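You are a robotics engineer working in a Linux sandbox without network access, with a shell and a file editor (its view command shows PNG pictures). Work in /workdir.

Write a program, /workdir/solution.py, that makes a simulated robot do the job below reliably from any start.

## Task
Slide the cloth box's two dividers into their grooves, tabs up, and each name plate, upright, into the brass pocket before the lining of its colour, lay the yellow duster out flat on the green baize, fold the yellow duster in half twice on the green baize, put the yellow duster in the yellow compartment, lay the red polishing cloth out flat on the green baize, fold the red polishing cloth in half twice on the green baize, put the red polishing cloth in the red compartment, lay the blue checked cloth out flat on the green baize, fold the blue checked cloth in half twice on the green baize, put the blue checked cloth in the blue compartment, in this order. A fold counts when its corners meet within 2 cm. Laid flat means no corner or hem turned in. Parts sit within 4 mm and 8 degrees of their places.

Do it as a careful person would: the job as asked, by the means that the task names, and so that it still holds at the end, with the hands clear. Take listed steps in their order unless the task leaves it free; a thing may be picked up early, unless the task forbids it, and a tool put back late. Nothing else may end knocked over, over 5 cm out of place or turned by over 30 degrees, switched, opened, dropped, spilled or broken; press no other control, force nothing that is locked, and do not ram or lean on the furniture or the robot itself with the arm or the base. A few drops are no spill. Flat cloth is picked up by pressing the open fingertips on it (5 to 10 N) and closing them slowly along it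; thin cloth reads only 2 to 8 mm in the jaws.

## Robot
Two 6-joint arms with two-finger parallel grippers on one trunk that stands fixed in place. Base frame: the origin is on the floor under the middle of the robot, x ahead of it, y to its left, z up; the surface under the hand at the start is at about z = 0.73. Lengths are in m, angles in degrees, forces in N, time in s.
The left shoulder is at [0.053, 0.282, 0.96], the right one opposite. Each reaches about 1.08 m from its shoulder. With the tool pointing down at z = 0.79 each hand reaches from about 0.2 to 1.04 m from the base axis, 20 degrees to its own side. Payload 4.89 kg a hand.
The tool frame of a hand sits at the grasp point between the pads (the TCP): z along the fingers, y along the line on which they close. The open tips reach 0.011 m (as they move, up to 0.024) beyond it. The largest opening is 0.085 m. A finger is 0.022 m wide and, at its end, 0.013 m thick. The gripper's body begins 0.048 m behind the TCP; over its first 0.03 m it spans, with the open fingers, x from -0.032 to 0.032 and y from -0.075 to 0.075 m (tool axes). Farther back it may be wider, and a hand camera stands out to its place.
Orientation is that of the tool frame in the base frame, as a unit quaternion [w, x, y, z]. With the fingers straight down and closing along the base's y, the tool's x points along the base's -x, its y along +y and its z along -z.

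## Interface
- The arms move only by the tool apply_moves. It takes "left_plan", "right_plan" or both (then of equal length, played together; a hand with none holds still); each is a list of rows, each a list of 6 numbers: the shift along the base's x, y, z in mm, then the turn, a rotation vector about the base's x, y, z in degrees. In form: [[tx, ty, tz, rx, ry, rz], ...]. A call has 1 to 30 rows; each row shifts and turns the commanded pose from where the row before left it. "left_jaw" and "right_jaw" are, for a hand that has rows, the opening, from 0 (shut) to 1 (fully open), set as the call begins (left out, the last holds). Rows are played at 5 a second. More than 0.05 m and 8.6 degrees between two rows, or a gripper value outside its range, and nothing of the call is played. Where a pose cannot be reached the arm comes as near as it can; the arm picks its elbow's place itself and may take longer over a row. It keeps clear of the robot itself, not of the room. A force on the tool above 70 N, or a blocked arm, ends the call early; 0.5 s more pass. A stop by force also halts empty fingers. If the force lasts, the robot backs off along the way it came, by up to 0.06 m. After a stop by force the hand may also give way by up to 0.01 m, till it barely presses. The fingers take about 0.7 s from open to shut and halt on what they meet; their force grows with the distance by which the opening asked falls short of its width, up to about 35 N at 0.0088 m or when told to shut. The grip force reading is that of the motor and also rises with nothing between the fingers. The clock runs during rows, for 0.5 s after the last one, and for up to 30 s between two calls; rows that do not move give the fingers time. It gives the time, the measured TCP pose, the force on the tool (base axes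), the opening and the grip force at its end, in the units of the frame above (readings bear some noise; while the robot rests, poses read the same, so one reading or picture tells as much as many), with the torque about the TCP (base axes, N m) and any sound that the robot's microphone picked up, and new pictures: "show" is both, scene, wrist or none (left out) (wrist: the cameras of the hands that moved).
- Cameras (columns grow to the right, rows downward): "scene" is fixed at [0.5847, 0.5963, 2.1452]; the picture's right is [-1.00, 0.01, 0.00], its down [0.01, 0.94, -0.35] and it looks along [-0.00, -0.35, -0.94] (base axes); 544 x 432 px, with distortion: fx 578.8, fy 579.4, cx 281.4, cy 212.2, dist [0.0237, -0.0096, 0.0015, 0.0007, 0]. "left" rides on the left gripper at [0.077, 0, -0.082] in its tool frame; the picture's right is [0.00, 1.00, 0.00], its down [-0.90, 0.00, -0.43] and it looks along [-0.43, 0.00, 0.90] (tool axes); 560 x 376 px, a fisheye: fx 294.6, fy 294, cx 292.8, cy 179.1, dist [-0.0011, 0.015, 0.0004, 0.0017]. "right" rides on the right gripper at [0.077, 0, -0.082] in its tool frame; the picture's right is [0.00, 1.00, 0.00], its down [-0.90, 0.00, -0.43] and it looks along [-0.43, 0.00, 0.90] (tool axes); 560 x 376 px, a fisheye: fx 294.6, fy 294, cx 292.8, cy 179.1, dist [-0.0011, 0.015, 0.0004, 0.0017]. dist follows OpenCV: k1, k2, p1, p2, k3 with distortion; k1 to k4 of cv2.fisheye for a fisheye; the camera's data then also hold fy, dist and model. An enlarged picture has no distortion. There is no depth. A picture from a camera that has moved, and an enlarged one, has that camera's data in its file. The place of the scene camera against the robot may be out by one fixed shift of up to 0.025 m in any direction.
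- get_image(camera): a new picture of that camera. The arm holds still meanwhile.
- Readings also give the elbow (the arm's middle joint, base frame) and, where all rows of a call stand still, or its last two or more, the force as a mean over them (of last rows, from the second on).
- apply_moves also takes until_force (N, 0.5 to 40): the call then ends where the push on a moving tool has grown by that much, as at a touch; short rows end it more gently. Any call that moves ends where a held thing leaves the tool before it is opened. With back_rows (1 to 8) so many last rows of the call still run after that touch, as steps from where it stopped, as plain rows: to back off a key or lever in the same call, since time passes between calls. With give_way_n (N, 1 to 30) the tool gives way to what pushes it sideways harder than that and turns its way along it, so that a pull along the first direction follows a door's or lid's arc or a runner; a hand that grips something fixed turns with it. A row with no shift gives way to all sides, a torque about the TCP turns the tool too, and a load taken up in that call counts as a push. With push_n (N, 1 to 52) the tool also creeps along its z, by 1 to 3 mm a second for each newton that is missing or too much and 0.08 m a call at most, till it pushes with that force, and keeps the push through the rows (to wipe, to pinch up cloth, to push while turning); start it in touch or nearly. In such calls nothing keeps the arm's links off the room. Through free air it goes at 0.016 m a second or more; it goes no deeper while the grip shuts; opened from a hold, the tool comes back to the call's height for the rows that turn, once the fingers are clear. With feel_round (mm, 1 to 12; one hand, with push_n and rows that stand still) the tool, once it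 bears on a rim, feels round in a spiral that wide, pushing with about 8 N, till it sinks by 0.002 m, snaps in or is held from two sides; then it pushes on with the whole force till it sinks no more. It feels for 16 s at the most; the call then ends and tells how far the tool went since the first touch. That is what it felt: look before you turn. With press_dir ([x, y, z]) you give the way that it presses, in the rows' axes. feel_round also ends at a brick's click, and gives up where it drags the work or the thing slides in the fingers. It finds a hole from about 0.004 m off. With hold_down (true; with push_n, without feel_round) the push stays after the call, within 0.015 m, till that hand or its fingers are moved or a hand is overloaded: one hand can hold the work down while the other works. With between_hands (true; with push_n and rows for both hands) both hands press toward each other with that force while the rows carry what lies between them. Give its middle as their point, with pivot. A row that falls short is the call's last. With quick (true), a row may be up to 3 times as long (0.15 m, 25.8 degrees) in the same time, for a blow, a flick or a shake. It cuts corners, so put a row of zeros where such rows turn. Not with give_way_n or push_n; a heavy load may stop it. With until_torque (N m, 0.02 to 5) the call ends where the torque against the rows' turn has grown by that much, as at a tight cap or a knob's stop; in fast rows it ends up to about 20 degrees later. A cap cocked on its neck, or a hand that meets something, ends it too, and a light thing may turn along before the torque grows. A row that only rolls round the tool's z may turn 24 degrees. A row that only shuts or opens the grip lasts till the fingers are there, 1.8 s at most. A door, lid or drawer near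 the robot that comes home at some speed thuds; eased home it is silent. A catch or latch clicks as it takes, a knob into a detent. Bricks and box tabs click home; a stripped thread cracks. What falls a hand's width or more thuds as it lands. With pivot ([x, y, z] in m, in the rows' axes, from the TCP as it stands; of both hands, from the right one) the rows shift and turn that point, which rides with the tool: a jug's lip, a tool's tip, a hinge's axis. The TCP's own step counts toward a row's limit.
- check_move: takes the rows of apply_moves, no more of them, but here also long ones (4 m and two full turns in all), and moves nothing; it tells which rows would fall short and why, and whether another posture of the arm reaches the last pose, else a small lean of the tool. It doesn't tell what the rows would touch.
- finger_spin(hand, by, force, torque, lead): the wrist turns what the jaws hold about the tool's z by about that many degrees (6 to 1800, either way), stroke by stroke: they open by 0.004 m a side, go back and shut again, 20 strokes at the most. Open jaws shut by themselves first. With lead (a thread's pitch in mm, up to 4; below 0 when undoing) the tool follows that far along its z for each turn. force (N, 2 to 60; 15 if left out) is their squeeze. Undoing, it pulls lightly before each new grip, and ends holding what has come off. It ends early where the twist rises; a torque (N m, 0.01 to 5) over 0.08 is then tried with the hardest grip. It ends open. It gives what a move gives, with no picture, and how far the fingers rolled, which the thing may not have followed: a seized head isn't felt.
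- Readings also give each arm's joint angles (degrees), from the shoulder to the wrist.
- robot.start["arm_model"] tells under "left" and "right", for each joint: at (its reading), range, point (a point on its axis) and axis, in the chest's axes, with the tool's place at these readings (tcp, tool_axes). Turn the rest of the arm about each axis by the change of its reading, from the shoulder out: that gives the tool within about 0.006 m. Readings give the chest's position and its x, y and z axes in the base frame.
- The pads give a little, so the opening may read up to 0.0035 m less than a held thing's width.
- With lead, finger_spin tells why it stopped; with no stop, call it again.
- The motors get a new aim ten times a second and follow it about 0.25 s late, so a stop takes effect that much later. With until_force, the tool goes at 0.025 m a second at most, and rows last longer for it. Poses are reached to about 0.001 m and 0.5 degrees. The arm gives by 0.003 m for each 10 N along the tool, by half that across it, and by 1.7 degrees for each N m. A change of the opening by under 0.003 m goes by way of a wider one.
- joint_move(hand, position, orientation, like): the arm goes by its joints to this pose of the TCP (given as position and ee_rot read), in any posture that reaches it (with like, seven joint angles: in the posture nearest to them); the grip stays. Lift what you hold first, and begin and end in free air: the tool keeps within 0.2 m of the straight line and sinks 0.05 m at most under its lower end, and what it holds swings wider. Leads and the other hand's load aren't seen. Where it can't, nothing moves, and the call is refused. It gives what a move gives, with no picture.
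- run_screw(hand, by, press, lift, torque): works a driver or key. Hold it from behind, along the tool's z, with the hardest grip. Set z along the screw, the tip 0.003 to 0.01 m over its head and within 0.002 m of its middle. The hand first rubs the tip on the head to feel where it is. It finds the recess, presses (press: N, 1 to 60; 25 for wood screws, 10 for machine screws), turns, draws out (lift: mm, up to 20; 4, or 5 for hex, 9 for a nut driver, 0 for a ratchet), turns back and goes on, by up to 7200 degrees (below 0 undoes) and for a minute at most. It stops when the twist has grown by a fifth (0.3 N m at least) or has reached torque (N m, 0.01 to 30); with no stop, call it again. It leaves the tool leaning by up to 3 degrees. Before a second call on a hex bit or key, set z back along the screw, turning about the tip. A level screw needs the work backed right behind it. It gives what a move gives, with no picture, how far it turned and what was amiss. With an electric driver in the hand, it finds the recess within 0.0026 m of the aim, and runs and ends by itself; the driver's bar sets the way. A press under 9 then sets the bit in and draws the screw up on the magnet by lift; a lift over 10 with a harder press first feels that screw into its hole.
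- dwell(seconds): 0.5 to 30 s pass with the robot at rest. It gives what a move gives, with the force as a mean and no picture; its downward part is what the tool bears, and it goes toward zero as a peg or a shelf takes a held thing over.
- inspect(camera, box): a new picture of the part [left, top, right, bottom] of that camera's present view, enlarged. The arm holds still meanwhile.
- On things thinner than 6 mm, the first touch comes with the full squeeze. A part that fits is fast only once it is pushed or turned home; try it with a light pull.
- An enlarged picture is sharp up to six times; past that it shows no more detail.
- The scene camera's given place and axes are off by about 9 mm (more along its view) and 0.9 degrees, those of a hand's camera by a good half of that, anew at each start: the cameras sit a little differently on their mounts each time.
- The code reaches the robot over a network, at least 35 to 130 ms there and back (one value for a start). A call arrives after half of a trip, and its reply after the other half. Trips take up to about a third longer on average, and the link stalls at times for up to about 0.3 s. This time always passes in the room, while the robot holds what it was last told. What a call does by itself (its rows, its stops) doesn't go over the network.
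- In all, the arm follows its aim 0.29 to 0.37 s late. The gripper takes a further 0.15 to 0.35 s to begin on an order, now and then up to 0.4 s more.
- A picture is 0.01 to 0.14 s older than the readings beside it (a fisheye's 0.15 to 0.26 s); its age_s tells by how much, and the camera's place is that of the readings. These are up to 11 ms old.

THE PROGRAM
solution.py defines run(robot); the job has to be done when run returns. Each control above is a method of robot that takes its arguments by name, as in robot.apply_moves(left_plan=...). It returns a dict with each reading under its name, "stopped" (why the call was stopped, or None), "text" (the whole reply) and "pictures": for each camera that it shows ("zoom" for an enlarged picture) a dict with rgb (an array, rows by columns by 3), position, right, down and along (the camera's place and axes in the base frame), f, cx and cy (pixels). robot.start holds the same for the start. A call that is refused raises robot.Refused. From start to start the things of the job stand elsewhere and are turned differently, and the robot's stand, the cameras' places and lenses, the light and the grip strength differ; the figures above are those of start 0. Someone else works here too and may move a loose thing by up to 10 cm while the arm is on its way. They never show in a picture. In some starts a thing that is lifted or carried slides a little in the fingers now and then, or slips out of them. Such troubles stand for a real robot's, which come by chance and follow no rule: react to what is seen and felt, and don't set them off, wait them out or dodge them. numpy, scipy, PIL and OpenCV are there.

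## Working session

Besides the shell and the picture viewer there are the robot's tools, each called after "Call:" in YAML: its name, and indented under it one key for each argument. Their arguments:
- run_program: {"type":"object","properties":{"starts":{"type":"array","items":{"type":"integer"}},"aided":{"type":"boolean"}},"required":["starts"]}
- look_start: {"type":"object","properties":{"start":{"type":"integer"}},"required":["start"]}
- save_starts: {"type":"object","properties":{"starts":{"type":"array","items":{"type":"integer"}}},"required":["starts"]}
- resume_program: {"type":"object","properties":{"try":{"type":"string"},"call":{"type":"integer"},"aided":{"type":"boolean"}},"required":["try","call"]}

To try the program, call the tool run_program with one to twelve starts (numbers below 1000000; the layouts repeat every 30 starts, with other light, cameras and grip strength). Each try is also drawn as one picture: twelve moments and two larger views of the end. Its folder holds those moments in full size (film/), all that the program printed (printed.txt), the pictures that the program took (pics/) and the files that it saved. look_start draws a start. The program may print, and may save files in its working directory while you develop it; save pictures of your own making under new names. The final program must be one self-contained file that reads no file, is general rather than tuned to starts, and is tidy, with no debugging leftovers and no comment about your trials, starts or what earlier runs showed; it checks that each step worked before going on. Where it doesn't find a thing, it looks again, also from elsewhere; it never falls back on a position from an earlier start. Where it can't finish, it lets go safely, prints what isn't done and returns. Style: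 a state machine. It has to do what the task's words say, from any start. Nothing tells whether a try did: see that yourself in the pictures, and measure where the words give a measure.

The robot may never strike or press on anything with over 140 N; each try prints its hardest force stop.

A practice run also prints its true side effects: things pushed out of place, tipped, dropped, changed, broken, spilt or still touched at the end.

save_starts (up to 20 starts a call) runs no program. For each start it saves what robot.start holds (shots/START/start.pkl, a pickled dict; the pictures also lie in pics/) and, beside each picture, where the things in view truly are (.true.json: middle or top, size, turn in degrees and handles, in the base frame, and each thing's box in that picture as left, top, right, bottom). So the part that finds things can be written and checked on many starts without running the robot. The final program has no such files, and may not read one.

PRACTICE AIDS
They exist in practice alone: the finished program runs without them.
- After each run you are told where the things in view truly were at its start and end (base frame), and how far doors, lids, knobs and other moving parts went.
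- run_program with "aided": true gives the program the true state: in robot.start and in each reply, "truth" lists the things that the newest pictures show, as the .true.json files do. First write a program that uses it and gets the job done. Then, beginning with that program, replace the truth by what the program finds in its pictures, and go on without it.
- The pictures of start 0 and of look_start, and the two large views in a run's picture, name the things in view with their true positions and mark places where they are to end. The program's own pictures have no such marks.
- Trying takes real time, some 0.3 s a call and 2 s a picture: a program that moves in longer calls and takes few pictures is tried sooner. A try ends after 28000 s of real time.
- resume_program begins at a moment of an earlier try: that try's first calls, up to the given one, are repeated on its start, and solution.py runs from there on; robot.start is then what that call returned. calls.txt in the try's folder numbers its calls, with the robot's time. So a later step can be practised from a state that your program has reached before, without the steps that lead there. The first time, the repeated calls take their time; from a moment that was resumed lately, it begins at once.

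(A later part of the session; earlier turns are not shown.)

```bash
cd /workdir; cat src/g_cloth.py; cat exp/dj.py; cat build.py
```

```text
# ---------------------------------------------------------------- a cloth

SIDE_LENGTH = 0.272
HEM_INSET = 0.008
END_INSET = 0.016
HEM_BEYOND_TIPS = 0.038
# A corner that falls short of a sharp one by more than this is turned in.
BLUNTEST = 0.0068
# The fingertips' way as they turn a strip's end over: the share of the way, their height and their lean.
TURNING = ((0.07, 0.03, 0), (0.26, 0.07, -12), (0.5, 0.088, -28), (0.79, 0.066, -40), (0.96, 0.026, -40), (1, 0.012, -40))
# The fingertips' way as they lift a folded cloth (into it, up) and as they lay it down (from the compartment's middle, up).
LIFTING = ((0.02, 0.05), (0.07, 0.13), (0.08, 0.22))
LAYING = ((-0.058, 0.22), (-0.058, 0.135), (-0.08, 0.106), (-0.045, 0.08), (-0.003, 0.038), (0.009, 0.017), (0.026, 0.015))
LEAVING = ((0.045, 0.04), (0.03, 0.1), (-0.04, 0.14))
# A folded cloth is carried this far off its middle, toward the side where its layers are loose.
OFF_MIDDLE = 0.015

Hold = namedtuple("Hold", "kind a b inward")


def squareness(corner):
    """How much a bend of the outline looks like one of the cloth's own corners, from 0 to 1."""
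    shortest = min(length for _, length in corner.legs)
    return float(np.exp(-((corner.angle - 92) / 20) ** 2 - (corner.blunt / 0.015) ** 2) * min(1, shortest / 0.05))


def on_hem(kind, a, b, inward):
    """The hold of a hem by its two ends."""
    way = unit(b - a)
    inward = across(way) * np.sign(across(way) @ inward)
    return Hold(kind, a + END_INSET * way + HEM_INSET * inward, b - END_INSET * way + HEM_INSET * inward, inward)


def holds(outline, rng):
    """Ways to take hold of a cloth that is not yet flat, each with how promising it is."""
    for p, q in combinations(outline.corners, 2):
        way, length = unit(q.tip - p.tip), np.linalg.norm(q.tip - p.tip)
        (u, _), (p_in, _) = sorted(p.legs, key=lambda leg: -leg[0] @ way)
        (v, _), (q_in, _) = sorted(q.legs, key=lambda leg: leg[0] @ way)
        straight = min(u @ way, -v @ way) > np.cos(np.radians(18)) and p_in @ q_in > 0
        score = min(squareness(p), squareness(q)) * np.exp(-((length - SIDE_LENGTH + 0.004) / 0.018) ** 2)
        if straight and score > 0.15:
            hold = on_hem("hem", p.tip, q.tip, p_in + q_in)
            yield 3 + score + 0.3 * hold.inward[0] + rng.uniform(0, 0.15), hold
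    for p, q in sides(outline.quadrilateral()) if outline.area > 0.045 else ():
        ends = [outline.corner_near(point, 0.02) for point in (p, q)]
        score = sum(squareness(end) for end in ends if end) / 2 + rng.uniform(0, 0.3)
        if 0.21 < np.linalg.norm(q - p) < 0.3:
            yield 1.3 + score, on_hem("side", p, q, outline.middle - p)
    for corner in outline.corners:
        for (u, run), (v, other) in (corner.legs, corner.legs[::-1]):
            if run > 0.12 and squareness(corner) > 0.1:
                score = squareness(corner) * rng.uniform(0.3, 0.6) + 6 * min(run, 0.22) + 4 * min(other, 0.15) - 0.6
                yield score, on_hem("leg", corner.tip, corner.tip + u * min(run, rng.uniform(0.2, 0.25)), v)
    for angle in rng.uniform(0, 180, 6):
        reach = outline.points @ toward(angle)
        a, b = (p + 0.018 * unit(outline.middle - p) for p in outline.points[[np.argmin(reach), np.argmax(reach)]])
        yield 0.65 + np.linalg.norm(a - b), Hold("span", a, b, None)


def holds_at_flaw(outline, rng):
    """Ways to take a nearly flat cloth by a hem that has a knot or a pucker, so that this gets pulled taut."""
    tips = outline.squared()[0]
    flaw = outline.points[np.argmax(outline.straying(tips))]
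    for p, q in sides(tips):
        hold = on_hem("flaw", outline.within(p), outline.within(q), outline.middle - p)
        outward = unit(p - q) * rng.uniform(0, 0.01)
        if abs((flaw - p) @ hold.inward) < 0.04:
            yield 5 + rng.uniform(0, 1), hold._replace(a=hold.a + outward, b=hold.b - outward)


class Cloth:
    """One cloth, and the moves that lay it out."""

    def __init__(self, name, colour, body, table, box):
        self.name, self.colour, self.body, self.table, self.box = name, colour, body, table, box
        self.pair = Pair(body, table)
        self.rng = np.random.default_rng(0)
        self.middle = self.loose_corner = None
        self.tried = []
        self.nearly_flat = self.turned_in = 0
        self.missed = False

    def outline(self, views, plan):
        allowed = ~self.box.lining(self.colour, plan)
        return Outline(patch_of(self.colour, views, plan, [self.table.visible(view, plan) & allowed for view in views]), plan)

    def spot(self, views):
        """Search the table for it in these views."""
        low, high = self.table.bounds
        try:
            outline = self.outline(views, Plan(low - 0.03, high + 0.03, self.table.level + 0.01, 0.003))
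            self.middle = outline.middle if outline.area > 0.0015 else None
        except Astray:
            self.middle = None

    def find(self):
        """Its outline from near; if it is not where it was last seen, search the table and look again."""
        for ahead in (0.0, 0.15, -0.06, None):
            if self.middle is not None:
                views = self.table.close_views(at(self.middle, self.table.level), 0.35, 0.14)
                with suppress(Astray):
                    outline = self.outline(views, Plan(self.middle - 0.22, self.middle + 0.22, self.table.level + 0.008, 0.001))
                    if outline.area > (0.004 if ahead == 0 else 0.0012):
                        return outline
            if ahead is not None:
                self.spot(self.table.overview(ahead))
        raise Trouble(f"the {self.name} was not found")

    def look(self, height=0.002):
        """Its outline on the baize, and the views of both hands that show it."""
        middle = self.table.middle
        self.pair.to_lookout()
        views = [self.body.look(hand) for hand in HANDS]
        if not self.box.fit(views):
            self.box.locate()
            self.pair.to_lookout()
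        outline = self.outline(views, Plan(middle - (0.22, 0.27), middle + (0.22, 0.27), self.table.level + height, 0.001))
        self.middle = outline.middle
        if outline.area < 0.004 or outline.cut_off(views):
            raise Astray(f"the {self.name} is not on the baize")
        return outline, views

    def is_open(self, outline):
        """Whether it lies on the baize at its full size, but perhaps for a small corner."""
        tips, missing = outline.squared()
        return (outline.area > 0.0704 - 1.5 * missing.max() ** 2 and missing.max() < 0.032
                and min(np.linalg.norm(a - b) for a, b in sides(tips)) > SIDE_LENGTH - 0.011
                and outline.straying(tips).max() < max(0.011, missing.max())
                and np.all(np.abs(tips - self.table.middle) < np.array(BAIZE_HALF) + 0.013))

    def is_flat(self, outline):
        """Whether no corner or hem is turned in; counts the looks in a row at which it was nearly so."""
        tips, missing = outline.squared()  #DBG
        dbg("open?", round(outline.area, 4), np.array([np.linalg.norm(a - b) for a, b in sides(tips)]), missing, round(outline.straying(tips).max(), 4), (np.abs(tips - self.table.middle) - BAIZE_HALF).max(0))  #DBG
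        flat = self.is_open(outline) and outline.squared()[1].max() < BLUNTEST
        self.nearly_flat = self.nearly_flat + 1 if outline.area > 0.0655 and not flat else 0
        return flat

    def smooth(self, outline):
        """Unroll a corner that is turned in, if that is the thing to do and there is room; tells whether it was.

        The corner is drawn inward and stroked out again. A large one is first rubbed inward, which loosens the roll;
        at every second go the stroking finger comes down on the roll itself. That goes on as long as it helps.
        """
        tips, gaps = outline.squared()
        tip, missing = tips[np.argmax(gaps)], gaps.max()
        before, self.turned_in = self.turned_in, np.maximum(gaps, 0.005).sum()
        goes = len(list(takewhile(lambda kind: kind == "corner", reversed(self.tried))))
        stubborn = self.nearly_flat > 2 and 0.012 < missing < 0.04
        if not (stubborn or self.is_open(outline)) or goes >= (7 if self.turned_in < before - 0.0008 else 2):
            return False
        way, again = unit(np.sign(tip - self.middle)), goes % 2 == 1
        if again and missing > 0.01:
            far, openings = missing + 0.038, (0.022, missing + 0.04)
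        else:
            far = min(2 * missing + 0.055, 0.085)
            openings = 0.032, 0.008, far - 0.005
        single = handiest(self.body, self.table, tip - way * far, way, openings[-1])
        if not single:
            return False
        dbg_outline("ear", outline, [tip], "ear")  #DBG
        dbg("ear", outline.squared()[1], again)  #DBG
        self.tried.append("corner")
        roll = tip - way * (missing + 0.008)
        if again != (missing > 0.01) and single.tips(roll, 0.002):
            single.touch(roll)
            self.body.drag({single.hand: -way * min(missing + 0.01, 0.03)})
        single.stroke(tip - way * far, *openings)
        return True

    def fetch(self, blocks):
        """Bring it to the baize from wherever it is."""
        outline = self.find()
        snag = next((block for block in blocks if np.any(outline.mask & block.surroundings(outline.plan))), None)
        hand = self.catch(outline, snag)
        if snag:
            self.draw_off(hand, snag)
        self.trail(hand)

    def ends(self, outline, origin):
        """Places to pinch a heap at, as (point, way into it); those far from the origin tend to come first.

        A folded cloth is best taken by the corner of its top layer alone, since it then falls open.
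        """
        picks = {int(np.argmax(outline.points @ toward(angle))) for angle in range(0, 360, 20)}
        ends = sorted(outline.points[list(picks)], key=lambda p: -np.linalg.norm(p - origin) * self.rng.uniform(0.85, 1.15))
        ends = [(p, 0.022) for p in ends]
        if self.loose_corner is not None and outline.gap(self.loose_corner) < 0.04:
            ends = [(self.loose_corner, inset) for inset in (0.042, 0.055)] + ends
        self.loose_corner = None
        places = [(p + inset * unit(outline.middle - p), unit(outline.middle - p)) for p, inset in ends]
        places += [(outline.middle, toward(angle)) for angle in (0, 90)]
        return [(point, way) for point, way in places
                if all(self.table.supports([point - way * PINCH / 2, point + way * PINCH / 2], 0.003))]

    def catch(self, outline, snag=None):
        """Pinch a heap by an end with one hand, leaving room for the other one at a snag; gives the hand."""
        body, table = self.body, self.table
        for point, inward in self.ends(outline, snag.place.p[:2] if snag else outline.middle):
            leftward = 600 * (point[1] - snag.place.p[1]) if snag else 60 * (point[1] - table.middle[1] / 2)
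            options = []
            for hand, quarter in product(HANDS, (90, -90)):
                single = Single(body, table, hand, inward, quarter)
                poses = [single.tips(point, height, 2, PINCH) for height in (0.1, 0.025, 0.01)]
                options.append((single.awkwardness(poses) - SIDE[hand] * leftward, hand, poses))
            cost, hand, poses = min(options, key=lambda option: option[0])
            if cost == np.inf:
                continue
            dbg_outline("heap", outline, [point])  #DBG
            table.bring(hand, poses[0], PINCH, onward=[Pose(table.at(0, -0.18 * SIDE[hand]))])
            body.travel({hand: poses[1:2]}, step=0.03)
            body.shift({hand: -0.032 * UP}, step=0.005, until_force=4)
            body.press([hand])
            body.sweep({hand: -inward}, PINCH, 0)
            body.shift({hand: 0.06 * UP})
            if not body.loaded(hand):
                raise Trouble("the heap was not caught")
            return hand
        raise Trouble("there is no room to take hold of the heap")

    def draw_off(self, hand, block):
        """Draw the cloth away from a block that it lies against, while the other hand holds that down."""
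        body, table, other, here = self.body, self.table, OTHER[hand], self.body.pose(hand)
        away, options = unit((here.p - block.place.p)[:2]), []
        for lean, quarter in product((0, 15, 30), (90, -90)):
            single = Single(body, table, other, away, quarter)
            poses = [single.tips(block.place.p[:2] - 0.015 * away, height, lean) for height in (0.12, 0.045, 0.024)]
            if all(poses) and min(body.clearance({hand: here, other: pose}) for pose in poses) > 0.02:
                options.append((single.awkwardness(poses) + lean, poses))
        dbg("draw off", hand, block.name, len(options))  #DBG
        if options:
            above, *down = min(options, key=lambda option: option[0])[1]
            table.send({other: above}, {other: 0}, rest=1)
            body.travel({other: down}, step=0.02)
            body.press([other])
            body.stay([other], 2, push_n=20, hold_down=True)
            body.follow({hand: [body.stance(hand, table.at(-0.02, 0.05 * SIDE[hand], 0.2), body.arms[hand].yaw(here))]},
                        until_force=20)
            body.shift({other: 0.1 * UP})

    def trail(self, hand):
        """Let the cloth hang from one hand, and trail it across the baize."""
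        body, table, side = self.body, self.table, SIDE[hand]
        here = body.pose(hand)
        table.make_way(hand, Pose(table.at(0, -0.18 * side)))
        marks = [table.at(-0.02, 0.19 * side, 0.39), table.at(-0.02, 0.17 * side, 0.3),
                 table.at(-0.02, -0.08 * side, 0.07), table.at(-0.02, -0.15 * side, 0.04)]
        path = [body.stance(hand, at(here.p, table.level + 0.39), body.arms[hand].yaw(here))]
        body.travel({hand: path + [body.stance(hand, mark) for mark in marks]})
        body.stay([hand], 1, jaw=0.02)
        body.shift({hand: [0, -0.03 * side, 0]})
        body.shift({hand: 0.08 * UP})

    def put_down(self):
        """Free the hands; if one has the cloth up in the air, it lays it on the baize first."""
        body, level = self.body, self.table.level
        holding = [hand for hand in HANDS if body.loaded(hand) and body.pose(hand).p[2] > level + 0.12][:1]
        others = [hand for hand in HANDS if hand not in holding]
        body.stay(others, 1, jaw=0.03)
        for hand in others:
            body.follow({hand: [self.table.raised(hand, body.pose(hand))]})
        self.table.untangle()
        for hand in holding:
            self.trail(hand)

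    def hanging(self, stand):
        slack = max(stand.span - 0.02, 0.09)
        return [stand.moved(height=0.06), stand.moved(height=0.2, span=slack),
                Stand(self.table.middle[0] - 0.11, self.table.middle[1], 0.29, 90, slack)]

    def spread(self, outline):
        """Make one attempt to lay the cloth flat, by the most promising hold that the hands can take."""
        def promise(entry):
            score, hold = entry
            return score - (0.8 if outline.area < 0.06 else 0.1) * self.tried[-3:].count(hold.kind) ** 2 / 2

        promising = [entry for entry in holds(outline, self.rng) if promise(entry) > -1 and outline.area > 0.016]
        if self.nearly_flat > 3 and "flaw" not in self.tried[-2:]:
            promising += holds_at_flaw(outline, self.rng)
        for _, hold in sorted(promising, key=promise, reverse=True):
            for stand in sorted((Stand.on(hold.a, hold.b), Stand.on(hold.b, hold.a)), key=lambda s: abs(s.angle - 90)):
                if self.missed and hold.inward is not None:
                    stand = stand._replace(tilt=3 * np.sign(hold.inward @ stand.front))
                if self.pair.prepare(stand, self.hanging(stand)):
                    dbg_outline(self.colour, outline, [hold.a, hold.b], hold.kind)  #DBG
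                    dbg("hold", hold.kind, np.array(stand), self.missed)  #DBG
                    self.tried.append(hold.kind)
                    return self.lay(hold, stand)
        self.tried.append("heap")
        return self.trail(self.catch(outline))

    def landing(self, span, whole_hem):
        """The farthest stand at which a held edge can be let go, with room left to iron it or to take it again."""
        pair, (x, y) = self.pair, self.table.middle
        for far in np.arange(0.106 if whole_hem else 0.09, 0, -0.003):
            end = Stand(x + far, y, 0.01, 90, span)
            if whole_hem:
                roomy = far < 0.078 or pair.ironing(end, toward(0), 0.023)[1]
            else:
                roomy = far < 0.05 or pair.plan([end.moved((0.025, 0), height=0)], [PINCH])
            if roomy and pair.plan([end], [LOOSE + SPARE / 3]):
                break
        return end

    def lay(self, hold, stand):
        """Pinch at a stand, let the cloth hang taut between the hands, and trail it down on the baize."""
        pair = self.pair
        scooping, self.missed = self.missed, True
        pair.pinch(stand, hold.inward if scooping else None)
        *lift, hang = self.hanging(stand)
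        pair.move(lift, step=0.05)
        self.missed = False
        pair.leans = None
        pair.move([hang], step=0.05, rest=2)
        span = max(pair.stretch(), stand.span) - 0.006
        dbg("taut", stand.span, span)  #DBG
        whole_hem = hold.kind != "span" and 0.21 < span < 0.265
        end = self.landing(span, whole_hem)
        back = self.table.near - 0.02 if whole_hem else self.table.middle[0] - 0.155
        pair.move([end._replace(x=back, height=0.28), end._replace(x=back, height=0.235),
                   end.moved((-0.065, 0), height=0.04), end], step=0.04)
        pair.let_go(end, toward(0))
        if whole_hem:
            pair.iron(end, toward(0))
import pickle, os, traceback
class DevJob(Job):
    cap=800; rigid=True; cloth=True; rotate=True; drops=0.0; skip=12; order=None
    def survey(self):
        body,table=self.body,self.table; S=start_number(); f=f'/workdir/dev/cal/s{S}.pkl'; real=table.survey
        def cached():
            if os.path.exists(f):
                m,g,table.middle,table.level,table.near=pickle.load(open(f,'rb')); body.mounts.update(m); body.gains.update(g); body.wall=table.near+TABLE_DEPTH-0.01
            else:
                real(); dbg_save(f,(body.mounts,body.gains,table.middle,table.level,table.near))
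        table.survey=cached; state=Job.survey(self); dbg('cloths',[c.middle for c in self.cloths])
        parts=self.to_do[:5] if self.rigid else []
        if self.order: parts=[parts[k] for k in self.order]
        k=(S+S//3)%3 if self.rotate else 0
        self.to_do=parts+(self.cloths[k:]+self.cloths[:k] if self.cloth else [])
        if self.drops: self.arm_drops(S)
        return state
    def arm_drops(self,S):
        body=self.body; real=body.play; rng=np.random.default_rng(S+SEED); st={'due':None,'n':{}}
        def play(rows,jaws=None,**o):
            f=self.fitter
            if not (f and f.is_held()):
                st['due']=None; return real(rows,jaws,**o)
            t=body.readings['t']; name=f.part.name
            if st['due'] is None:
                p=self.drops if name not in st['n'] else 0.0
                st['n'][name]=1; st['due']=t+rng.uniform(1.5,12 if 'divider' in name else 26) if rng.random()<p else 1e9
            n=max(len(r) for r in rows.values()); k=int((st['due']-t)/0.2)
            if k>=n+3 or jaws or 'until_force' in o and k>0 and f.lift()<0.03: return real(rows,jaws,**o)
            if k>0: real({h:list(r)[:k] for h,r in rows.items()},jaws,**o)
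            dbg('DROP',name,(body.pose(f.hand)*(f.tool or f.grasp.tool).inverse())(f.part.middle)-self.table.at(0,0))
            st['due']=None; real({f.hand:[np.zeros(6)]*2},{f.hand:min(f.grasp.width+0.014,0.085)}); real({f.hand:[np.zeros(6)]},{f.hand:0})
            return False
        body.play=play
    def run(self):
        state=State.SURVEY
        while state is not State.DONE and self.body.readings['t']<self.cap:
            dbg("STATE", state.name, self.to_do and self.thing.name)
            try: state=getattr(self,state.name.lower())()
            except (Trouble,self.body.robot.Refused) as e: state=self.after_trouble(state,e)
            except (ValueError,TypeError,LookupError,AttributeError,NameError,cv2.error) as e:
                dbg('BUG',traceback.format_exc()); self.setbacks+=5; state=self.after_trouble(state,e)
            if self.to_do and isinstance(self.thing,Part) and (self.setbacks>self.skip or self.searches>self.skip):
                dbg('SKIP',self.thing.name)
                if self.fitter and self.fitter.is_held():
                    h=self.fitter.hand; self.table.bring(h,self.body.stance(h,self.table.at(0.3,-0.4 if h=='right' else 0.45,0.12))); self.body.stay([h],1,jaw=0.085)
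                state=self.finished()
#!/usr/bin/env python3
"""build.py [experiment.py ...] : development build;  build.py final : the clean file"""
import sys,glob,re
args=sys.argv[1:]
parts=[open(f).read().rstrip('\n')+'\n' for f in sorted(glob.glob('/workdir/src/*.py'))]
src='\n\n'.join(parts)
hook="import sys; sys.path.insert(0, '/workdir/dev'); from dbg import *; from dbg import _S\n"
open('/workdir/dev/lib.py','w').write(hook+src)
if args==['final']:
    src=''.join(l for l in src.splitlines(True) if not l.rstrip().endswith('#DBG'))
    assert 'dbg' not in src.lower()
else:
    src=hook+src+''.join('\n\n'+open(a).read() for a in (['/workdir/exp/common.py']+args if args else []))
open('/workdir/solution.py','w').write(src)
compile(src,'solution.py','exec')
```

```bash
cd /workdir; cat dev/t_lay.py dev/t_lay2.py; cat dev/t_box4.py; grep -n "def room" -A22 src/b_robot.py; grep -n "def sweep" -A22 src/b_robot.py; grep -n "def press" -A14 src/b_robot.py; for r in 030 031 032 033 034 035 036 037; do d=$(ls -d runs/${r}_* | head -1); a=$(stat -c %W $d); b=$(stat -c %Y runs/${r}_*/calls.txt | sort -n | tail -1); echo $r $(ls -d runs/${r}_* | wc -l) wall $((b-a)) sim $(tail -qn1 runs/${r}_*/log.txt | awk '{print $1,$2}' | sort -k2 -n | tail -1); done
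```

```text
import sys,glob,cv2,numpy as np,os
rows=[]; px=int(sys.argv[2]); n=2000//px
for k in sys.argv[3]:
    T=[]
    for f in sorted(glob.glob(f'/workdir/runs/{sys.argv[1]}_start*/dbg/lay_{k}_*')):
        im=cv2.resize(cv2.imread(f),(px,px),interpolation=cv2.INTER_CUBIC); b=os.path.basename(f)[4:-4].split('_')
        cv2.putText(im,f"{f.split('start')[1].split('/')[0]} {b[0]}{b[1]} c{b[2]} {b[3]} g{b[4]}",(2,12),0,0.45,(0,0,0),1); T.append(im)
    T+=[T[0]*0]*(-len(T)%n); rows+=[np.hstack(T[i:i+n]) for i in range(0,len(T),n)]
cv2.imwrite('/workdir/v/a.png',np.vstack(rows))
import sys,glob,cv2,numpy as np,os
sys.path.insert(0,'/workdir/dev'); import lib as L; from dbg import get_view
L._S['off']=True
T=[]; px=330
for k in sys.argv[2]:
    for f in sorted(glob.glob(f'/workdir/runs/{sys.argv[1]}_start*/dbg/lay_{k}_*')):
        b=os.path.basename(f)[4:-4].split('_'); d=f.split('/dbg')[0]; v=get_view(L,f'{d}/views/{b[2]}.pkl')
        line=[l for l in open(d+'/log.txt') if ' carry ' in l and int(l[2:].split()[0])<int(b[2])][-1]; oc=np.array(line.rsplit('[',1)[1].strip(']\n').split(),float)
        mid=(v.pose.p+v.pose.r[:,2]*(0.734-v.pose.p[2])/v.pose.r[2,2])[:2]; plan=L.Plan(mid-0.13,mid+0.13,0.734,0.001); c=v.colours(plan.points)
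        o=L.Outline(L.coloured(c,'yellow')|L.coloured(c,'red'),plan) if not L._S.update(picture=c) else None
        tip=o.points[np.argmax(o.points@oc)]-0.018*L.unit(oc); plan=L.Plan(tip-0.04,tip+0.04,0.734,0.08/px); im=v.colours(plan.points)
        im=255*(im/np.percentile(im.max(-1),99)).clip(0,1)**0.7; im=np.uint8(im)[::-1,::-1,::-1][:px,:px]; im=np.ascontiguousarray(im if oc[1]<0 else im[:,::-1])
        cv2.line(im,(5,px-8),(5+px//4,px-8),(255,0,0),2); cv2.putText(im,f"{d.split('start')[1]} {b[0]}{b[1]} {b[3]} g{b[4]}",(2,14),0,0.5,(0,0,0),1); T.append(im)
T+=[T[0]*0]*(-len(T)%6); cv2.imwrite('/workdir/v/a.png',np.vstack([np.hstack(T[i:i+6]) for i in range(0,len(T),6)]))
from t_ratio import *
import types
T=[]; lo,hi=int(sys.argv[1]),int(sys.argv[2]); px=int(sys.argv[3]); k=0; thr=float(sys.argv[4])
for d,colour,place,e,n,c in cases(sorted(g for r in sys.argv[5:] for g in glob.glob(f'../runs/{r}_start*'))):
    f=L.Folder.__new__(L.Folder); f.cloth=types.SimpleNamespace(colour=colour,box=types.SimpleNamespace(compartment=lambda c:place))
    f.empty=get_view(L,e); v=get_view(L,n); f.view_into_box=lambda:v; f.open_corner=np.array([-1,-1.])
    for l in open(d+'/log.txt'):
        m=re.match(r'\[c(\d+) .*carry.*\[(.*)\]$',l.strip())
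        if m and int(m.group(1))<c: f.open_corner=np.array(m.group(2).split(),float)
    try: g=f.stowed_gap()
    except Exception as x: print(d,c,repr(x)); continue
    if (g*1000>thr)!=(thr>0) and thr>0 or thr<0 and g*1000>-thr: continue
    k+=1
    if not lo<=k<hi: continue
    plan=L.Plan(place.p[:2]-0.095,place.p[:2]+0.095,place.p[2]+0.004,0.19/px)
    im=v.colours(plan.points); im=255*(im/np.percentile(im.max(-1),98)).clip(0,1)**0.65
    im=np.ascontiguousarray(np.uint8(im)[...,::-1]); P=lambda p:tuple(int(x) for x in plan.pixel(p))
    for p in f.whole.points[::6]: cv2.circle(im,P(p),0,(255,255,255),-1)
    for i,u in enumerate(L._S['corners']): cv2.circle(im,P(u),5,(255,0,255) if i==0 else (255,255,0),1)
    t=np.ascontiguousarray(im[::-1,::-1]); cv2.putText(t,d.split('start')[1]+f':{c} {g*1000:.0f}',(2,12),0,0.45,(255,255,255),1); T.append(t)
n=2000//px
while len(T)%n: T.append(0*T[0])
cv2.imwrite('../v/a.png',np.vstack([np.hstack(T[i:i+n]) for i in range(0,len(T),n)])); print(k)
171:    def room(self, pose, opening, without=()):
172-        """The gap round a hand at this pose."""
173-        return self.gap(pose(hand_points(opening)), without)
174-
175-    def outward(self, hand, point):
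176-        return heading(np.asarray(point)[:2] - self.arms[hand].base[:2])
177-
178-    def play(self, rows, jaws=None, **options):
179-        """Play rows for one hand or both; tells whether they ran to their end."""
180-        count = max(len(r) for r in rows.values())
181-        rows = {hand: list(r) + [np.zeros(6)] * (count - len(r)) for hand, r in rows.items()}
182-        orders = {hand + "_jaw": float(np.clip(width / WIDEST, 0, 1)) for hand, width in (jaws or {}).items()}
183-        self.jaws.update(jaws or {})
184-        for first in range(0, count, 30):
185-            plans = {hand + "_plan": [[float(v) for v in row] for row in r[first:first + 30]]
186-                     for hand, r in rows.items()}
187-            self.readings = self.robot.apply_moves(**plans, **orders, **options)
188-            orders = {}
189-            dbg_call(self, plans, jaws, options)  #DBG
190-            if self.readings["stopped"]:
191-                return False
192-        return True
193-
254:    def sweep(self, ways, first, last, layers=0):
255-        """Pressing down, go from one opening to another with one finger at rest; ways point to the other finger.
256-
257-        If the finger at rest stands on layers of cloth, the hand leans so that the other one stays on the table.
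258-        """
259-        openings = np.linspace(first, last, int(np.ceil(abs(last - first) / 0.012)) + 1)
260-        for before, after in zip(openings, openings[1:]):
261-            lean = straddling(layers, after) - straddling(layers, before)
262-            rows = {hand: [np.r_[way * 500 * (after - before), 0, across(way) * lean, 0], np.zeros(6)]
263-                    for hand, way in ways.items()}
264-            self.play(rows, {hand: after for hand in ways}, push_n=9 if layers and after < before else 7)
265-
266-    def drag(self, shifts):
267-        """Press the shut fingertips on cloth, slide it along by these shifts, and lift them off."""
268-        self.press(list(shifts))
269-        self.shift({hand: at(shift, 0) for hand, shift in shifts.items()}, step=0.005, push_n=5)
270-        self.shift({hand: 0.04 * UP for hand in shifts})
271-
272-    def loaded(self, hand):
273-        """Whether the fingers are shut on something."""
274-        return self.jaws[hand] == 0 and self.opening(hand) > 0.0006
275-
276-    def look(self, camera, box=None):
242:    def press(self, hands):
243-        """Bear down with the fingertips on what lies just under them."""
244-        for _ in range(6):
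245-            if all(self.force(hand)[2] > 3 for hand in hands):
246-                break
247-            self.stay(hands, 2, push_n=7)
248-
249-    def pinch(self, hands):
250-        """Press the open fingertips down on cloth, and close them along it."""
251-        self.press(hands)
252-        self.stay(hands, 2, jaw=0, push_n=7)
253-
254-    def sweep(self, ways, first, last, layers=0):
255-        """Pressing down, go from one opening to another with one finger at rest; ways point to the other finger.
256-
030 12 wall -1797940762 sim [c1285 t1930
031 12 wall -1797940781 sim [c459 t800
032 12 wall -1797940803 sim [c499 t708
033 12 wall -1797940817 sim [c436 t704
034 12 wall -1797940832 sim [c451 t722
035 12 wall -1797940852 sim [c625 t989
036 12 wall -1797940897 sim [c1801 t2958
037 12 wall -1797942001 sim [c616 t934
```

```bash
cd /workdir; python3 dev/t_lay.py 037 330 Q; cp v/a.png v/q1.png; python3 dev/t_lay2.py 037 Q; cp v/a.png v/q2.png; grep -n "def hand_points" -A22 src/*.py | cut -d- -f3- ; grep -n "def gap" -A14 src/b_robot.py; grep -n "^class Box" -A75 src/d_things.py
```

```text
src/b_robot.py:19:def hand_points(opening):
    """Points on the outside of the fingers, the gripper's body and the camera, in the tool's frame."""
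    tip, half = tip_reach(opening), opening / 2
    profile = np.array([[half, tip], [half + 0.013, tip], [half + 0.015, tip - 0.033],
                        [half + 0.036, tip - 0.052], [0.066 + 0.1 * opening, -0.075]])
    line = np.vstack([np.linspace(a, b, n, endpoint=False) for a, b, n in zip(profile, profile[1:], (2, 4, 3, 6))])
    fingers = [(x * (1 + 12 * (tip - z)), side * y, z) for x in (-0.011, 0, 0.011) for side in (-1, 1) for y, z in line]
    palm = product((-0.036, 0, 0.036), (-0.024, -0.008, 0.008, 0.024), (-0.049,))
    camera = product((0.055, 0.07, 0.085, 0.104), (-0.024, -0.008, 0.008, 0.024), (-0.07,))
    return np.array([*fingers, *palm, *camera])


def tips_at(point, r, opening):
    """The pose that has the middle of the fingertips over point, and their lowest edge at its height."""
    lowest = 0.011 * abs(r[2, 0]) + (opening / 2 + 0.013) * abs(r[2, 1])
    return Pose(np.asarray(point) - tip_reach(opening) * r[:, 2] + lowest * UP, r)


def straddling(layers, opening):
    """The lean at which one fingertip rests on so many layers of cloth, and the other on the table beside them."""
    return min(degrees(0.00095 * layers / (max(opening, 0.006) + 0.013)), 9.0)


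161:    def gap(self, points, without=()):
162-        """The gap between these points and the nearest obstacle; obstacles are lists of (pose, half size)."""
163-        middle, gap = points.mean(axis=0), np.inf
164-        for name, blocks in self.obstacles.items():
165-            for place, half in blocks if name not in without else ():
166-                if np.max(np.abs((middle - place.p) @ place.r) - half) < 0.13:
167-                    out = np.abs((points - place.p) @ place.r) - half
168-                    gap = min(gap, np.min(np.linalg.norm(np.maximum(out, 0), axis=1) + np.minimum(out.max(axis=1), 0)))
169-        return gap
170-
171-    def room(self, pose, opening, without=()):
172-        """The gap round a hand at this pose."""
173-        return self.gap(pose(hand_points(opening)), without)
174-
175-    def outward(self, hand, point):
108:class Box(Holder):
109-    """The cloth box: x runs from its red to its blue end, and the pockets are on its -y side."""
110-
111-    name = "cloth box"
112-    viewing = (0.29, 0.2)
113-    # Cloths hide the labels, which make up most of its edges.
114-    least_shown = 0.15
115-    marks = [(any_of(colour), ring(0.064, 0.068, FLOOR, (x, 0), 0.03)) for colour, x in LININGS.items()] + [
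116-        (any_of("pale", *COLOURS), np.vstack([ring(0.04, 0.04, FLOOR, (x, 0), 0.06) for x in LININGS.values()])),
117-        (any_of("mahogany"), ring(0.265, 0.0915, RIM, spacing=0.04))]
118-    edges = silhouette(0.269, 0.0955, 0, RIM, between("mahogany", "pale")) + [
119-        Edge(a, b, between("pale", colour)) for colour, x in LININGS.items()
120-        for a, b in sides(rectangle(0.0535, 0.0573, FLOOR, (x, 0)))]
121-    solids = [solid(0, 0, 0.269, 0.0955, FLOOR)] + [
122-        *(solid(0, y, 0.269, 0.004, RIM) for y in (-0.0915, 0.0915)),
123-        *(solid(x, 0, 0.004, 0.0955, RIM) for x in (-0.265, 0.265)),
124-        *(solid(x, -0.1025, 0.0435, 0.007, 0.026) for x in LININGS.values())]
125-    grooves = [Pose.flat(x, 0, FLOOR, 90) for x in (-0.088, 0.088)]
126-    pockets = {colour: Pose([x, -0.1025, 0.007]) for colour, x in LININGS.items()}
127-
128-    def compartment(self, colour):
129-        return self.place * Pose([LININGS[colour], 0, FLOOR])
130-
131-    def lining(self, colour, plan):
132-        """The cells of a plan that lie on a compartment's floor but not on the label there."""
133-        floor, label = (plan.region(self.compartment(colour)(rectangle(*half))) for half in ((0.09, 0.09), (0.048, 0.052)))
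134-        return floor & ~label
135-
136-
137-class Block(Holder):
138-    """An oak block with slots along its x, in which parts stand at first."""
139-
140-    viewing = (0.28, 0.14)
141-
142-    def __init__(self, body, table, name, half, slots):
143-        super().__init__(body, table)
144-        self.name, self.slots = name, slots
145-        self.marks = [(any_of("oak"), ring(*np.array(half) - 0.006, 0.02)),
146-                      (none_of("oak"), ring(*np.array(half) + 0.01, 0.015))]
147-        self.edges = silhouette(*half, 0, 0.02, bounding("oak"))
148-        self.half, self.solids = np.array(half), [solid(0, 0, *half, 0.02)]
149-
150-    def surroundings(self, plan):
151-        """The cells of a plan that it stands on or just beside."""
152-        return plan.region(self.place(rectangle(*self.half + 0.008)))
153-
154-    def put(self, place):
155-        """It looks the same from both sides, and is taken to have turned by as little as may be."""
156-        super().put(place * HALF_TURN if self.place and abs(wrap(place.yaw - self.place.yaw)) > 90 else place)
157-
158-
159-class PlateBlock(Block):
160-    def __init__(self, body, table):
161-        super().__init__(body, table, "plate block", (0.045, 0.07), [Pose([0, y, 0.004]) for y in (-0.048, 0, 0.048)])
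162-        self.marks += [(any_of("oak", *COLOURS), np.vstack([slot(ring(0.03, 0, 0.04)) for slot in self.slots]))]
163-
164-    def stock(self, views, parts):
165-        """Work out in which slots these plates stand."""
166-        shares = {part: [part.shown(views, self.place * slot) for slot in self.slots] for part in parts}
167-        dbg("stock", {p.name: np.round(v, 2) for p, v in shares.items()})  #DBG
168-        for part in parts:
169-            self.give(part)
170-        self.parts = {part: self.slots[np.argmax(found)] for part, found in shares.items() if max(found) > 0.5}
171-        self.put(self.place)
172-
173-
174-class SlottedBlock(Block):
175-    def __init__(self, body, table):
176-        super().__init__(body, table, "slotted block", (0.1, 0.04), [Pose([0, y, 0.005]) for y in (-0.022, 0.022)])
177-
178-    def stock(self, views, parts):
179-        self.parts = dict(zip(parts, self.slots[-len(parts):]))
180-        self.put(self.place)
181-
182-
183-class Part:
```

View /workdir/v/q1.png

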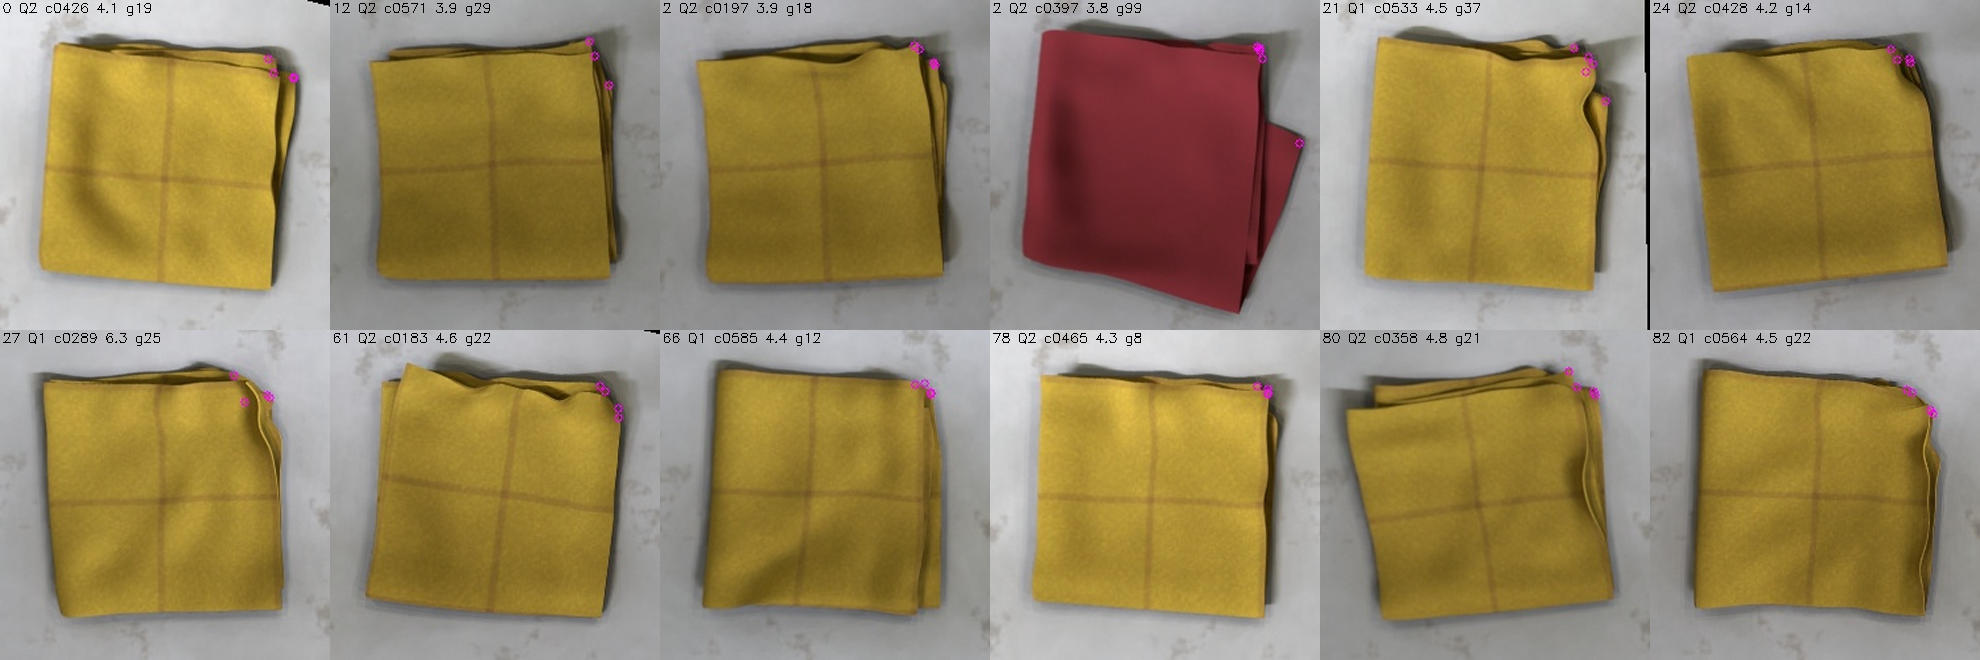

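View /workdir/v/q2.png

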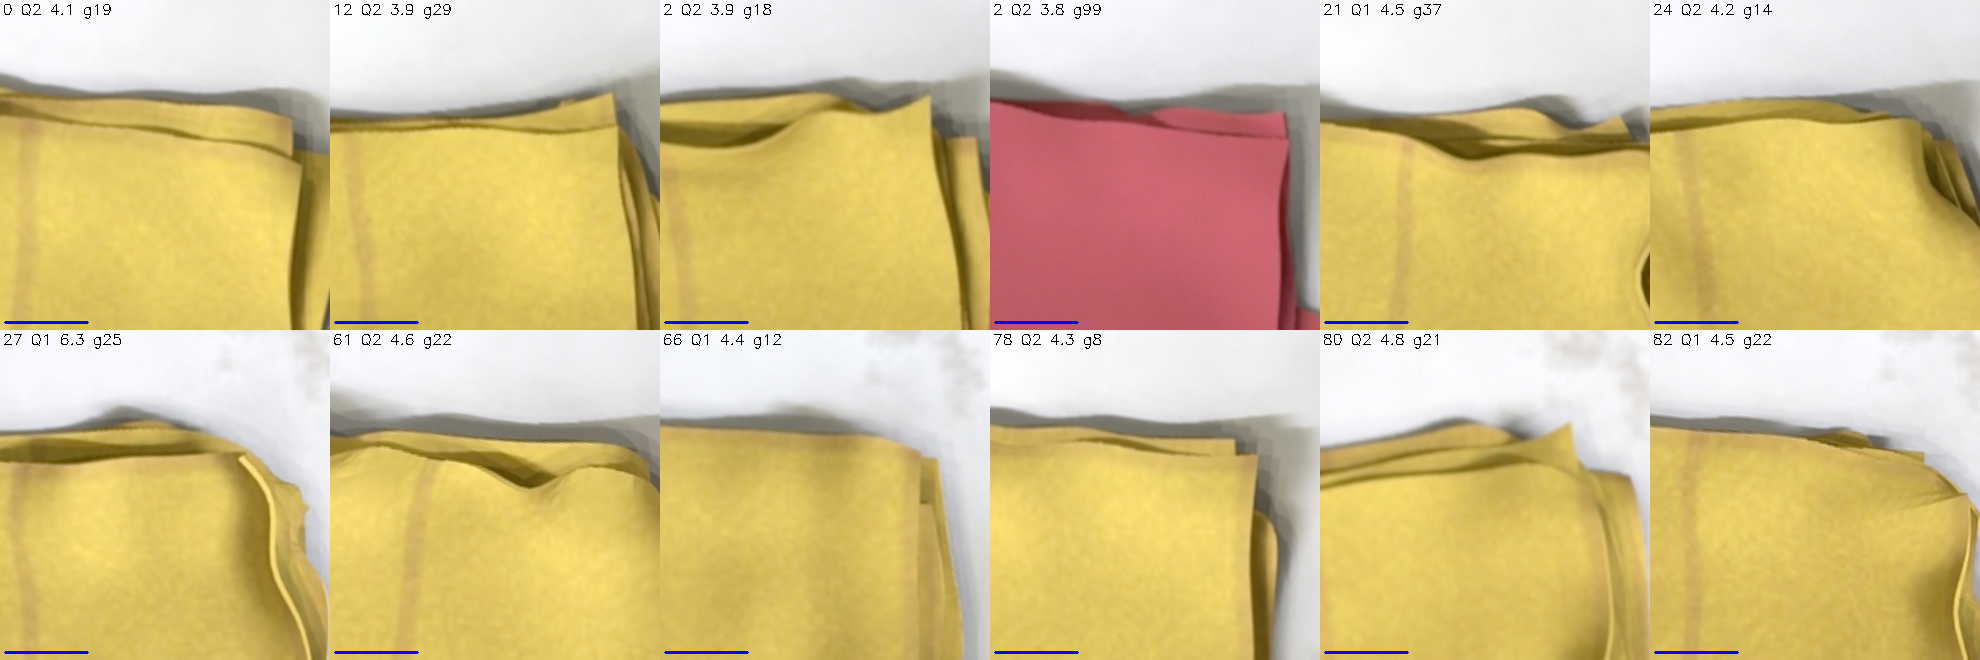

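```bash
cd /workdir; cat dev/t_cloth.py; cat dev/t_b29.py; sed -n 1,60p dev/fake.py; grep -n "def reaches" -A14 src/b_robot.py; grep -n "def pointing" -A8 src/a_geometry.py src/b_robot.py
```

```text
from fake import *
import types,time,dbg as D
from multiprocessing import Pool
def one(n):
    job,T=make2(n); R=job.body.robot; m=job.table.middle; out=[]; box=job.box
    box.parts=dict(zip(job.to_do[:5],box.grooves+[box.pockets[c] for c in COLOURS])); box.put(box.place)
    L.dbg=lambda *a: out.append(a[1][0]+str(round(a[3]))+'/'+str(round(float(np.linalg.norm(a[4][0]))))) if a[0]=='carry' else None
    L.dbg_outline=lambda *a:None
    sq=lambda x0,x1,y0,y1:np.array([(x0,y0),(x1,y0),(x1,y1),(x0,y1)])+m+[-0.012*(n%30 in(7,16,28)),0]
    for c in job.cloths:
        def world(*a): R.polys=[(c.colour,sq(*a))]
        try:
            world(-0.136,0.136,-0.136,0.136); o,_=c.look(); assert c.is_open(o) or n in(7,16,28); tips,_=o.squared()
            if c.colour=='red':
                for k in range(4):
                    o2=types.SimpleNamespace(squared=lambda:(tips,0.015*np.eye(4)[k]),area=0.07); c.nearly_flat=4; c.is_open=lambda o:True; c.tried=['corner'] if k%2 else []
                    try: out.append(f'e{k}{int(c.smooth(o2))}')
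                    except Trouble as e: out.append(f'!ear{k}')
            if c.colour=='blue':
                c.nearly_flat=5; c.tried=[]; c.pair.stretch=lambda:0.24; c.spread(o); out.append(str(c.tried)); o,_=c.look()
            f=Folder(c,o)
            if c.colour=='red': f.fold_once()
            world(0,0.136,-0.136,0.136); g=f.first_gap()
            if c.colour=='red':
                try: f.match_first()
                except Trouble as e: out.append('!drag')
            f.fold_twice(); world(0,0.136,*((0,0.136) if f.end==0 else (-0.136,0))); g2=f.second_gap(); f.match_second(); R.polys=[]; f.stow(); pc=box.compartment(c.colour).p; R.polys=[(c.colour,rectangle(0.068,0.068,0,pc)[:,:2])]; g3=f.stowed_gap(); R.grab=True; h=c.catch(c.find()); out.append('fetch %s'%np.round((job.body.pose(h).p-pc)[:2]*1000)); c.trail(h); out.append('g3=%.0f'%(g3*1000))
            assert max(g,g2)<0.01,(g,g2)
        except (Trouble,AssertionError) as e: out.append(f'!!{c.colour} {e}')
    return f'{n} {np.round(m,2)} t{R.t:.0f} '+' | '.join(out)
with Pool(2) as p:
    for l in p.map(one,[int(a) for a in sys.argv[1:]] or range(30)): print(l)
from fake import *
import os,traceback
os.makedirs('dbg',exist_ok=True)
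exec(open('/workdir/exp/dj.py').read(),L.__dict__); exec(open('/workdir/exp/e29.py').read(),L.__dict__)
for n in map(int,sys.argv[1:]):
    job,T=make2(n); R=job.body.robot; m=job.table.middle; out=[]; box=job.box; box.put(box.place)
    L.dbg=lambda *a: out.append(str(a[:4])+str(a[4] if len(a)>4 and a[0]=='carry' else '')) if a[0] in('carry','draw off') else None
    L.dbg_outline=lambda *a:None
    sq=lambda x0,x1,y0,y1:np.array([(x0,y0),(x1,y0),(x1,y1),(x0,y1)])+m
    c=job.cloths[0]
    for kind in 'STQ':
      try:
        R.polys=[(c.colour,sq(-0.136,0.136,-0.136,0.136))]; o,_=c.look(); f=L.Folder(c,o); f.kind=kind
        R.polys=[(c.colour,sq(0,0.136,-0.136,0.136))]; f.first_gap(); f.fold_twice(); R.polys=[(c.colour,sq(0,0.136,*((0,0.136) if f.end==0 else (-0.136,0))))]; f.second_gap()
        R.polys=[(c.colour,sq(-0.103,0.033,0.247,0.383))]; out.append(round(f.on_table(1),3)); f.on_table(2); R.polys=[]; f.stow()
      except Trouble as e: out.append('!'+str(e))
    # snag
    P=T['red name plate']; blk=job.holders[2]; blk.put(Pose.flat(*P['centre'][:2],0.73,P['yaw'])); c=job.cloths[2]; b=np.array(T['blue checked cloth']['centre'][:2])
    R.polys=[('blue',rectangle(0.05,0.085,0,(P['centre'][0]+0.02,P['centre'][1]+0.12))[:,:2])]; c.middle=b; t=R.t
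    try: c.fetch([blk]); out.append(R.t-t)
    except Trouble as e: out.append('!'+str(e))
    print(n,*out,sep='\n  ')
"""a kinematic stand-in for dry runs: perfect arms, flat painted world"""
import sys; sys.path.insert(0,'/workdir/dev')
import lib as L; from lib import *; from dbg import _S; _S['off']=True
import pickle; from lay import truth
RGB={'yellow':(200,160,40),'red':(170,50,55),'blue':(50,90,170),'green':(45,95,65)}
class Fake:
    class Refused(Exception): pass
    def __init__(s,n):
        s.start=pickle.load(open(f'/workdir/shots/{n}/start.pkl','rb')); s.r=dict(s.start); s.T=truth(n); s.polys=[]; s.t=0; s.calls=0
        s.P={h:Pose(s.r[h+'_position'],pointing()) for h in HANDS}; s.w={h:0.085 for h in HANDS}
        s.cam={h:s.P[h].inverse()*View(h,s.start['pictures'][h]).given for h in HANDS}; s.trace=[]
    def apply_moves(s,**k):
        stopped=None
        for h in HANDS:
            rows=k.get(h+'_plan',[]); assert len(rows)<=30
            if k.get('until_force',99)<10 and rows: rows=rows[:2]; stopped='touch'
            for r in rows:
                lim=3 if k.get('quick') else 1; assert np.linalg.norm(r[:3])<=50*lim+1e-6 and np.linalg.norm(r[3:])<=8.6*lim+1e-6,r
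                s.P[h]=Pose(s.P[h].p+np.array(r[:3])/1000,turn(r[3:])@s.P[h].r)
            if h+'_jaw' in k: assert rows; s.w[h]=max(k[h+'_jaw']*0.085,0.003)
            x,y,z,w=Rotation.from_matrix(s.P[h].r).as_quat()
            s.r.update({h+'_position':s.P[h].p.tolist(),h+'_ee_rot':[w,x,y,z],h+'_opening':s.w[h],h+'_contact_force':[0,0,7 if 'push_n' in k else 0]})
        s.t+=0.7+0.2*max(len(k.get(h+'_plan',[])) for h in HANDS); s.calls+=1; s.r.update(stopped=stopped,t=s.t,text=''); s.trace.append(dict(s.P)); return dict(s.r)
    def check_move(s,**k): return {'text':'every row is in reach'}
    def get_image(s,camera):
        p=dict(s.start['pictures'][camera]); c=s.P[camera]*s.cam[camera]
        p.update(position=c.p,right=c.r[:,0],down=c.r[:,1],along=c.r[:,2]); v=View(camera,p); im=np.full((376,560,3),190,np.uint8)
        b=np.array(s.T['green baize']['top'][:2])
        for col,poly in [('green',rectangle(*BAIZE_HALF,0,b))]+s.polys:
            pts=np.vstack([np.linspace(at(a,0.732),at(b,0.732),30) for a,b in sides(poly)]); cv2.fillPoly(im,[np.round(v.project(pts)*16).astype(np.int32)],RGB[col],cv2.LINE_AA,4)
        p['rgb']=im; return {'pictures':{camera:p}}
def make(n):
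    R=Fake(n); body=Body(R); table=Table(body); T=R.T; table.middle=np.array(T['green baize']['top'][:2]); table.level=0.73; table.near=table.middle[0]-0.1675; body.wall=table.near+0.53
    c=np.array(T['yellow compartment']['top']); box=Pose.flat(c[0],c[1],table.level,T['cloth box']['yaw'])
    B=lambda P,x,y,hx,hy,h:(P*Pose([x,y,0]),np.array([hx,hy,h]))
    body.obstacles['box']=[B(box,0,0,0.269,0.0955,0.05)]+[B(box,x,-0.1,0.0435,0.0095,0.026) for x in (-0.176,0,0.176)]+[B(box,x,-0.0965,0.035,0.008,0.07) for x in (-0.176,0,0.176)]
    return body,table,T
def make2(n):
    R=Fake(n); R.inspect=lambda camera,box:{'pictures':{'zoom':R.get_image(camera)['pictures'][camera]}}
    job=Job(R); body,table,box=job.body,job.table,job.box; T=R.T
    table.middle=np.array(T['green baize']['top'][:2]); table.level=0.73; table.near=table.middle[0]-0.1675; body.wall=table.near+0.53
    C={c:np.array(T[c+' compartment']['top']) for c in COLOURS}; yaw=T['cloth box']['yaw']; yaw+=180*(toward(yaw)@(C['blue']-C['red'])[:2]<0)
    box.place=Pose.flat(*C['yellow'][:2],0.73,yaw); box.fit=lambda v:True
    return job,T
139:    def reaches(self, hand, pose):
140-        """Whether an arm can take this pose and stay off the wall behind the table."""
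141-        arm = self.arms[hand]
142-        if arm.slack(pose) <= 0:
143-            return False
144-        return pose.p[0] < self.wall - 0.25 or np.max(arm.balls(pose)[FINGER_BALLS:] @ [1, 0, 0, 1]) < self.wall
145-
146-    def passable(self, paths):
147-        """Whether the robot itself finds these paths in reach, from where its hands are."""
148-        rows = self.rows_along(paths, 0.5, 60.0)
149-        try:
150-            reply = self.robot.check_move(**{hand + "_plan": np.array(r[:30]).tolist() for hand, r in rows.items()})
151-        except self.robot.Refused:
152-            return False
153-        dbg("check", reply["text"][:150])  #DBG
src/a_geometry.py:70:def pointing(yaw=0.0, lean=0.0, azimuth=0.0):
src/a_geometry.py-71-    """Tool axes: fingers down, turned by yaw, then leaned so that they point toward azimuth."""
src/a_geometry.py-72-    axis = -across(toward(azimuth))
src/a_geometry.py-73-    return turn(at(axis, 0) * lean) @ turn(UP * yaw) @ np.diag([-1.0, 1.0, -1.0])
src/a_geometry.py-74-
src/a_geometry.py-75-
src/a_geometry.py-76-class Pose:
src/a_geometry.py-77-    """A rigid placement: axes as the columns of r, origin p."""
src/a_geometry.py-78-
```

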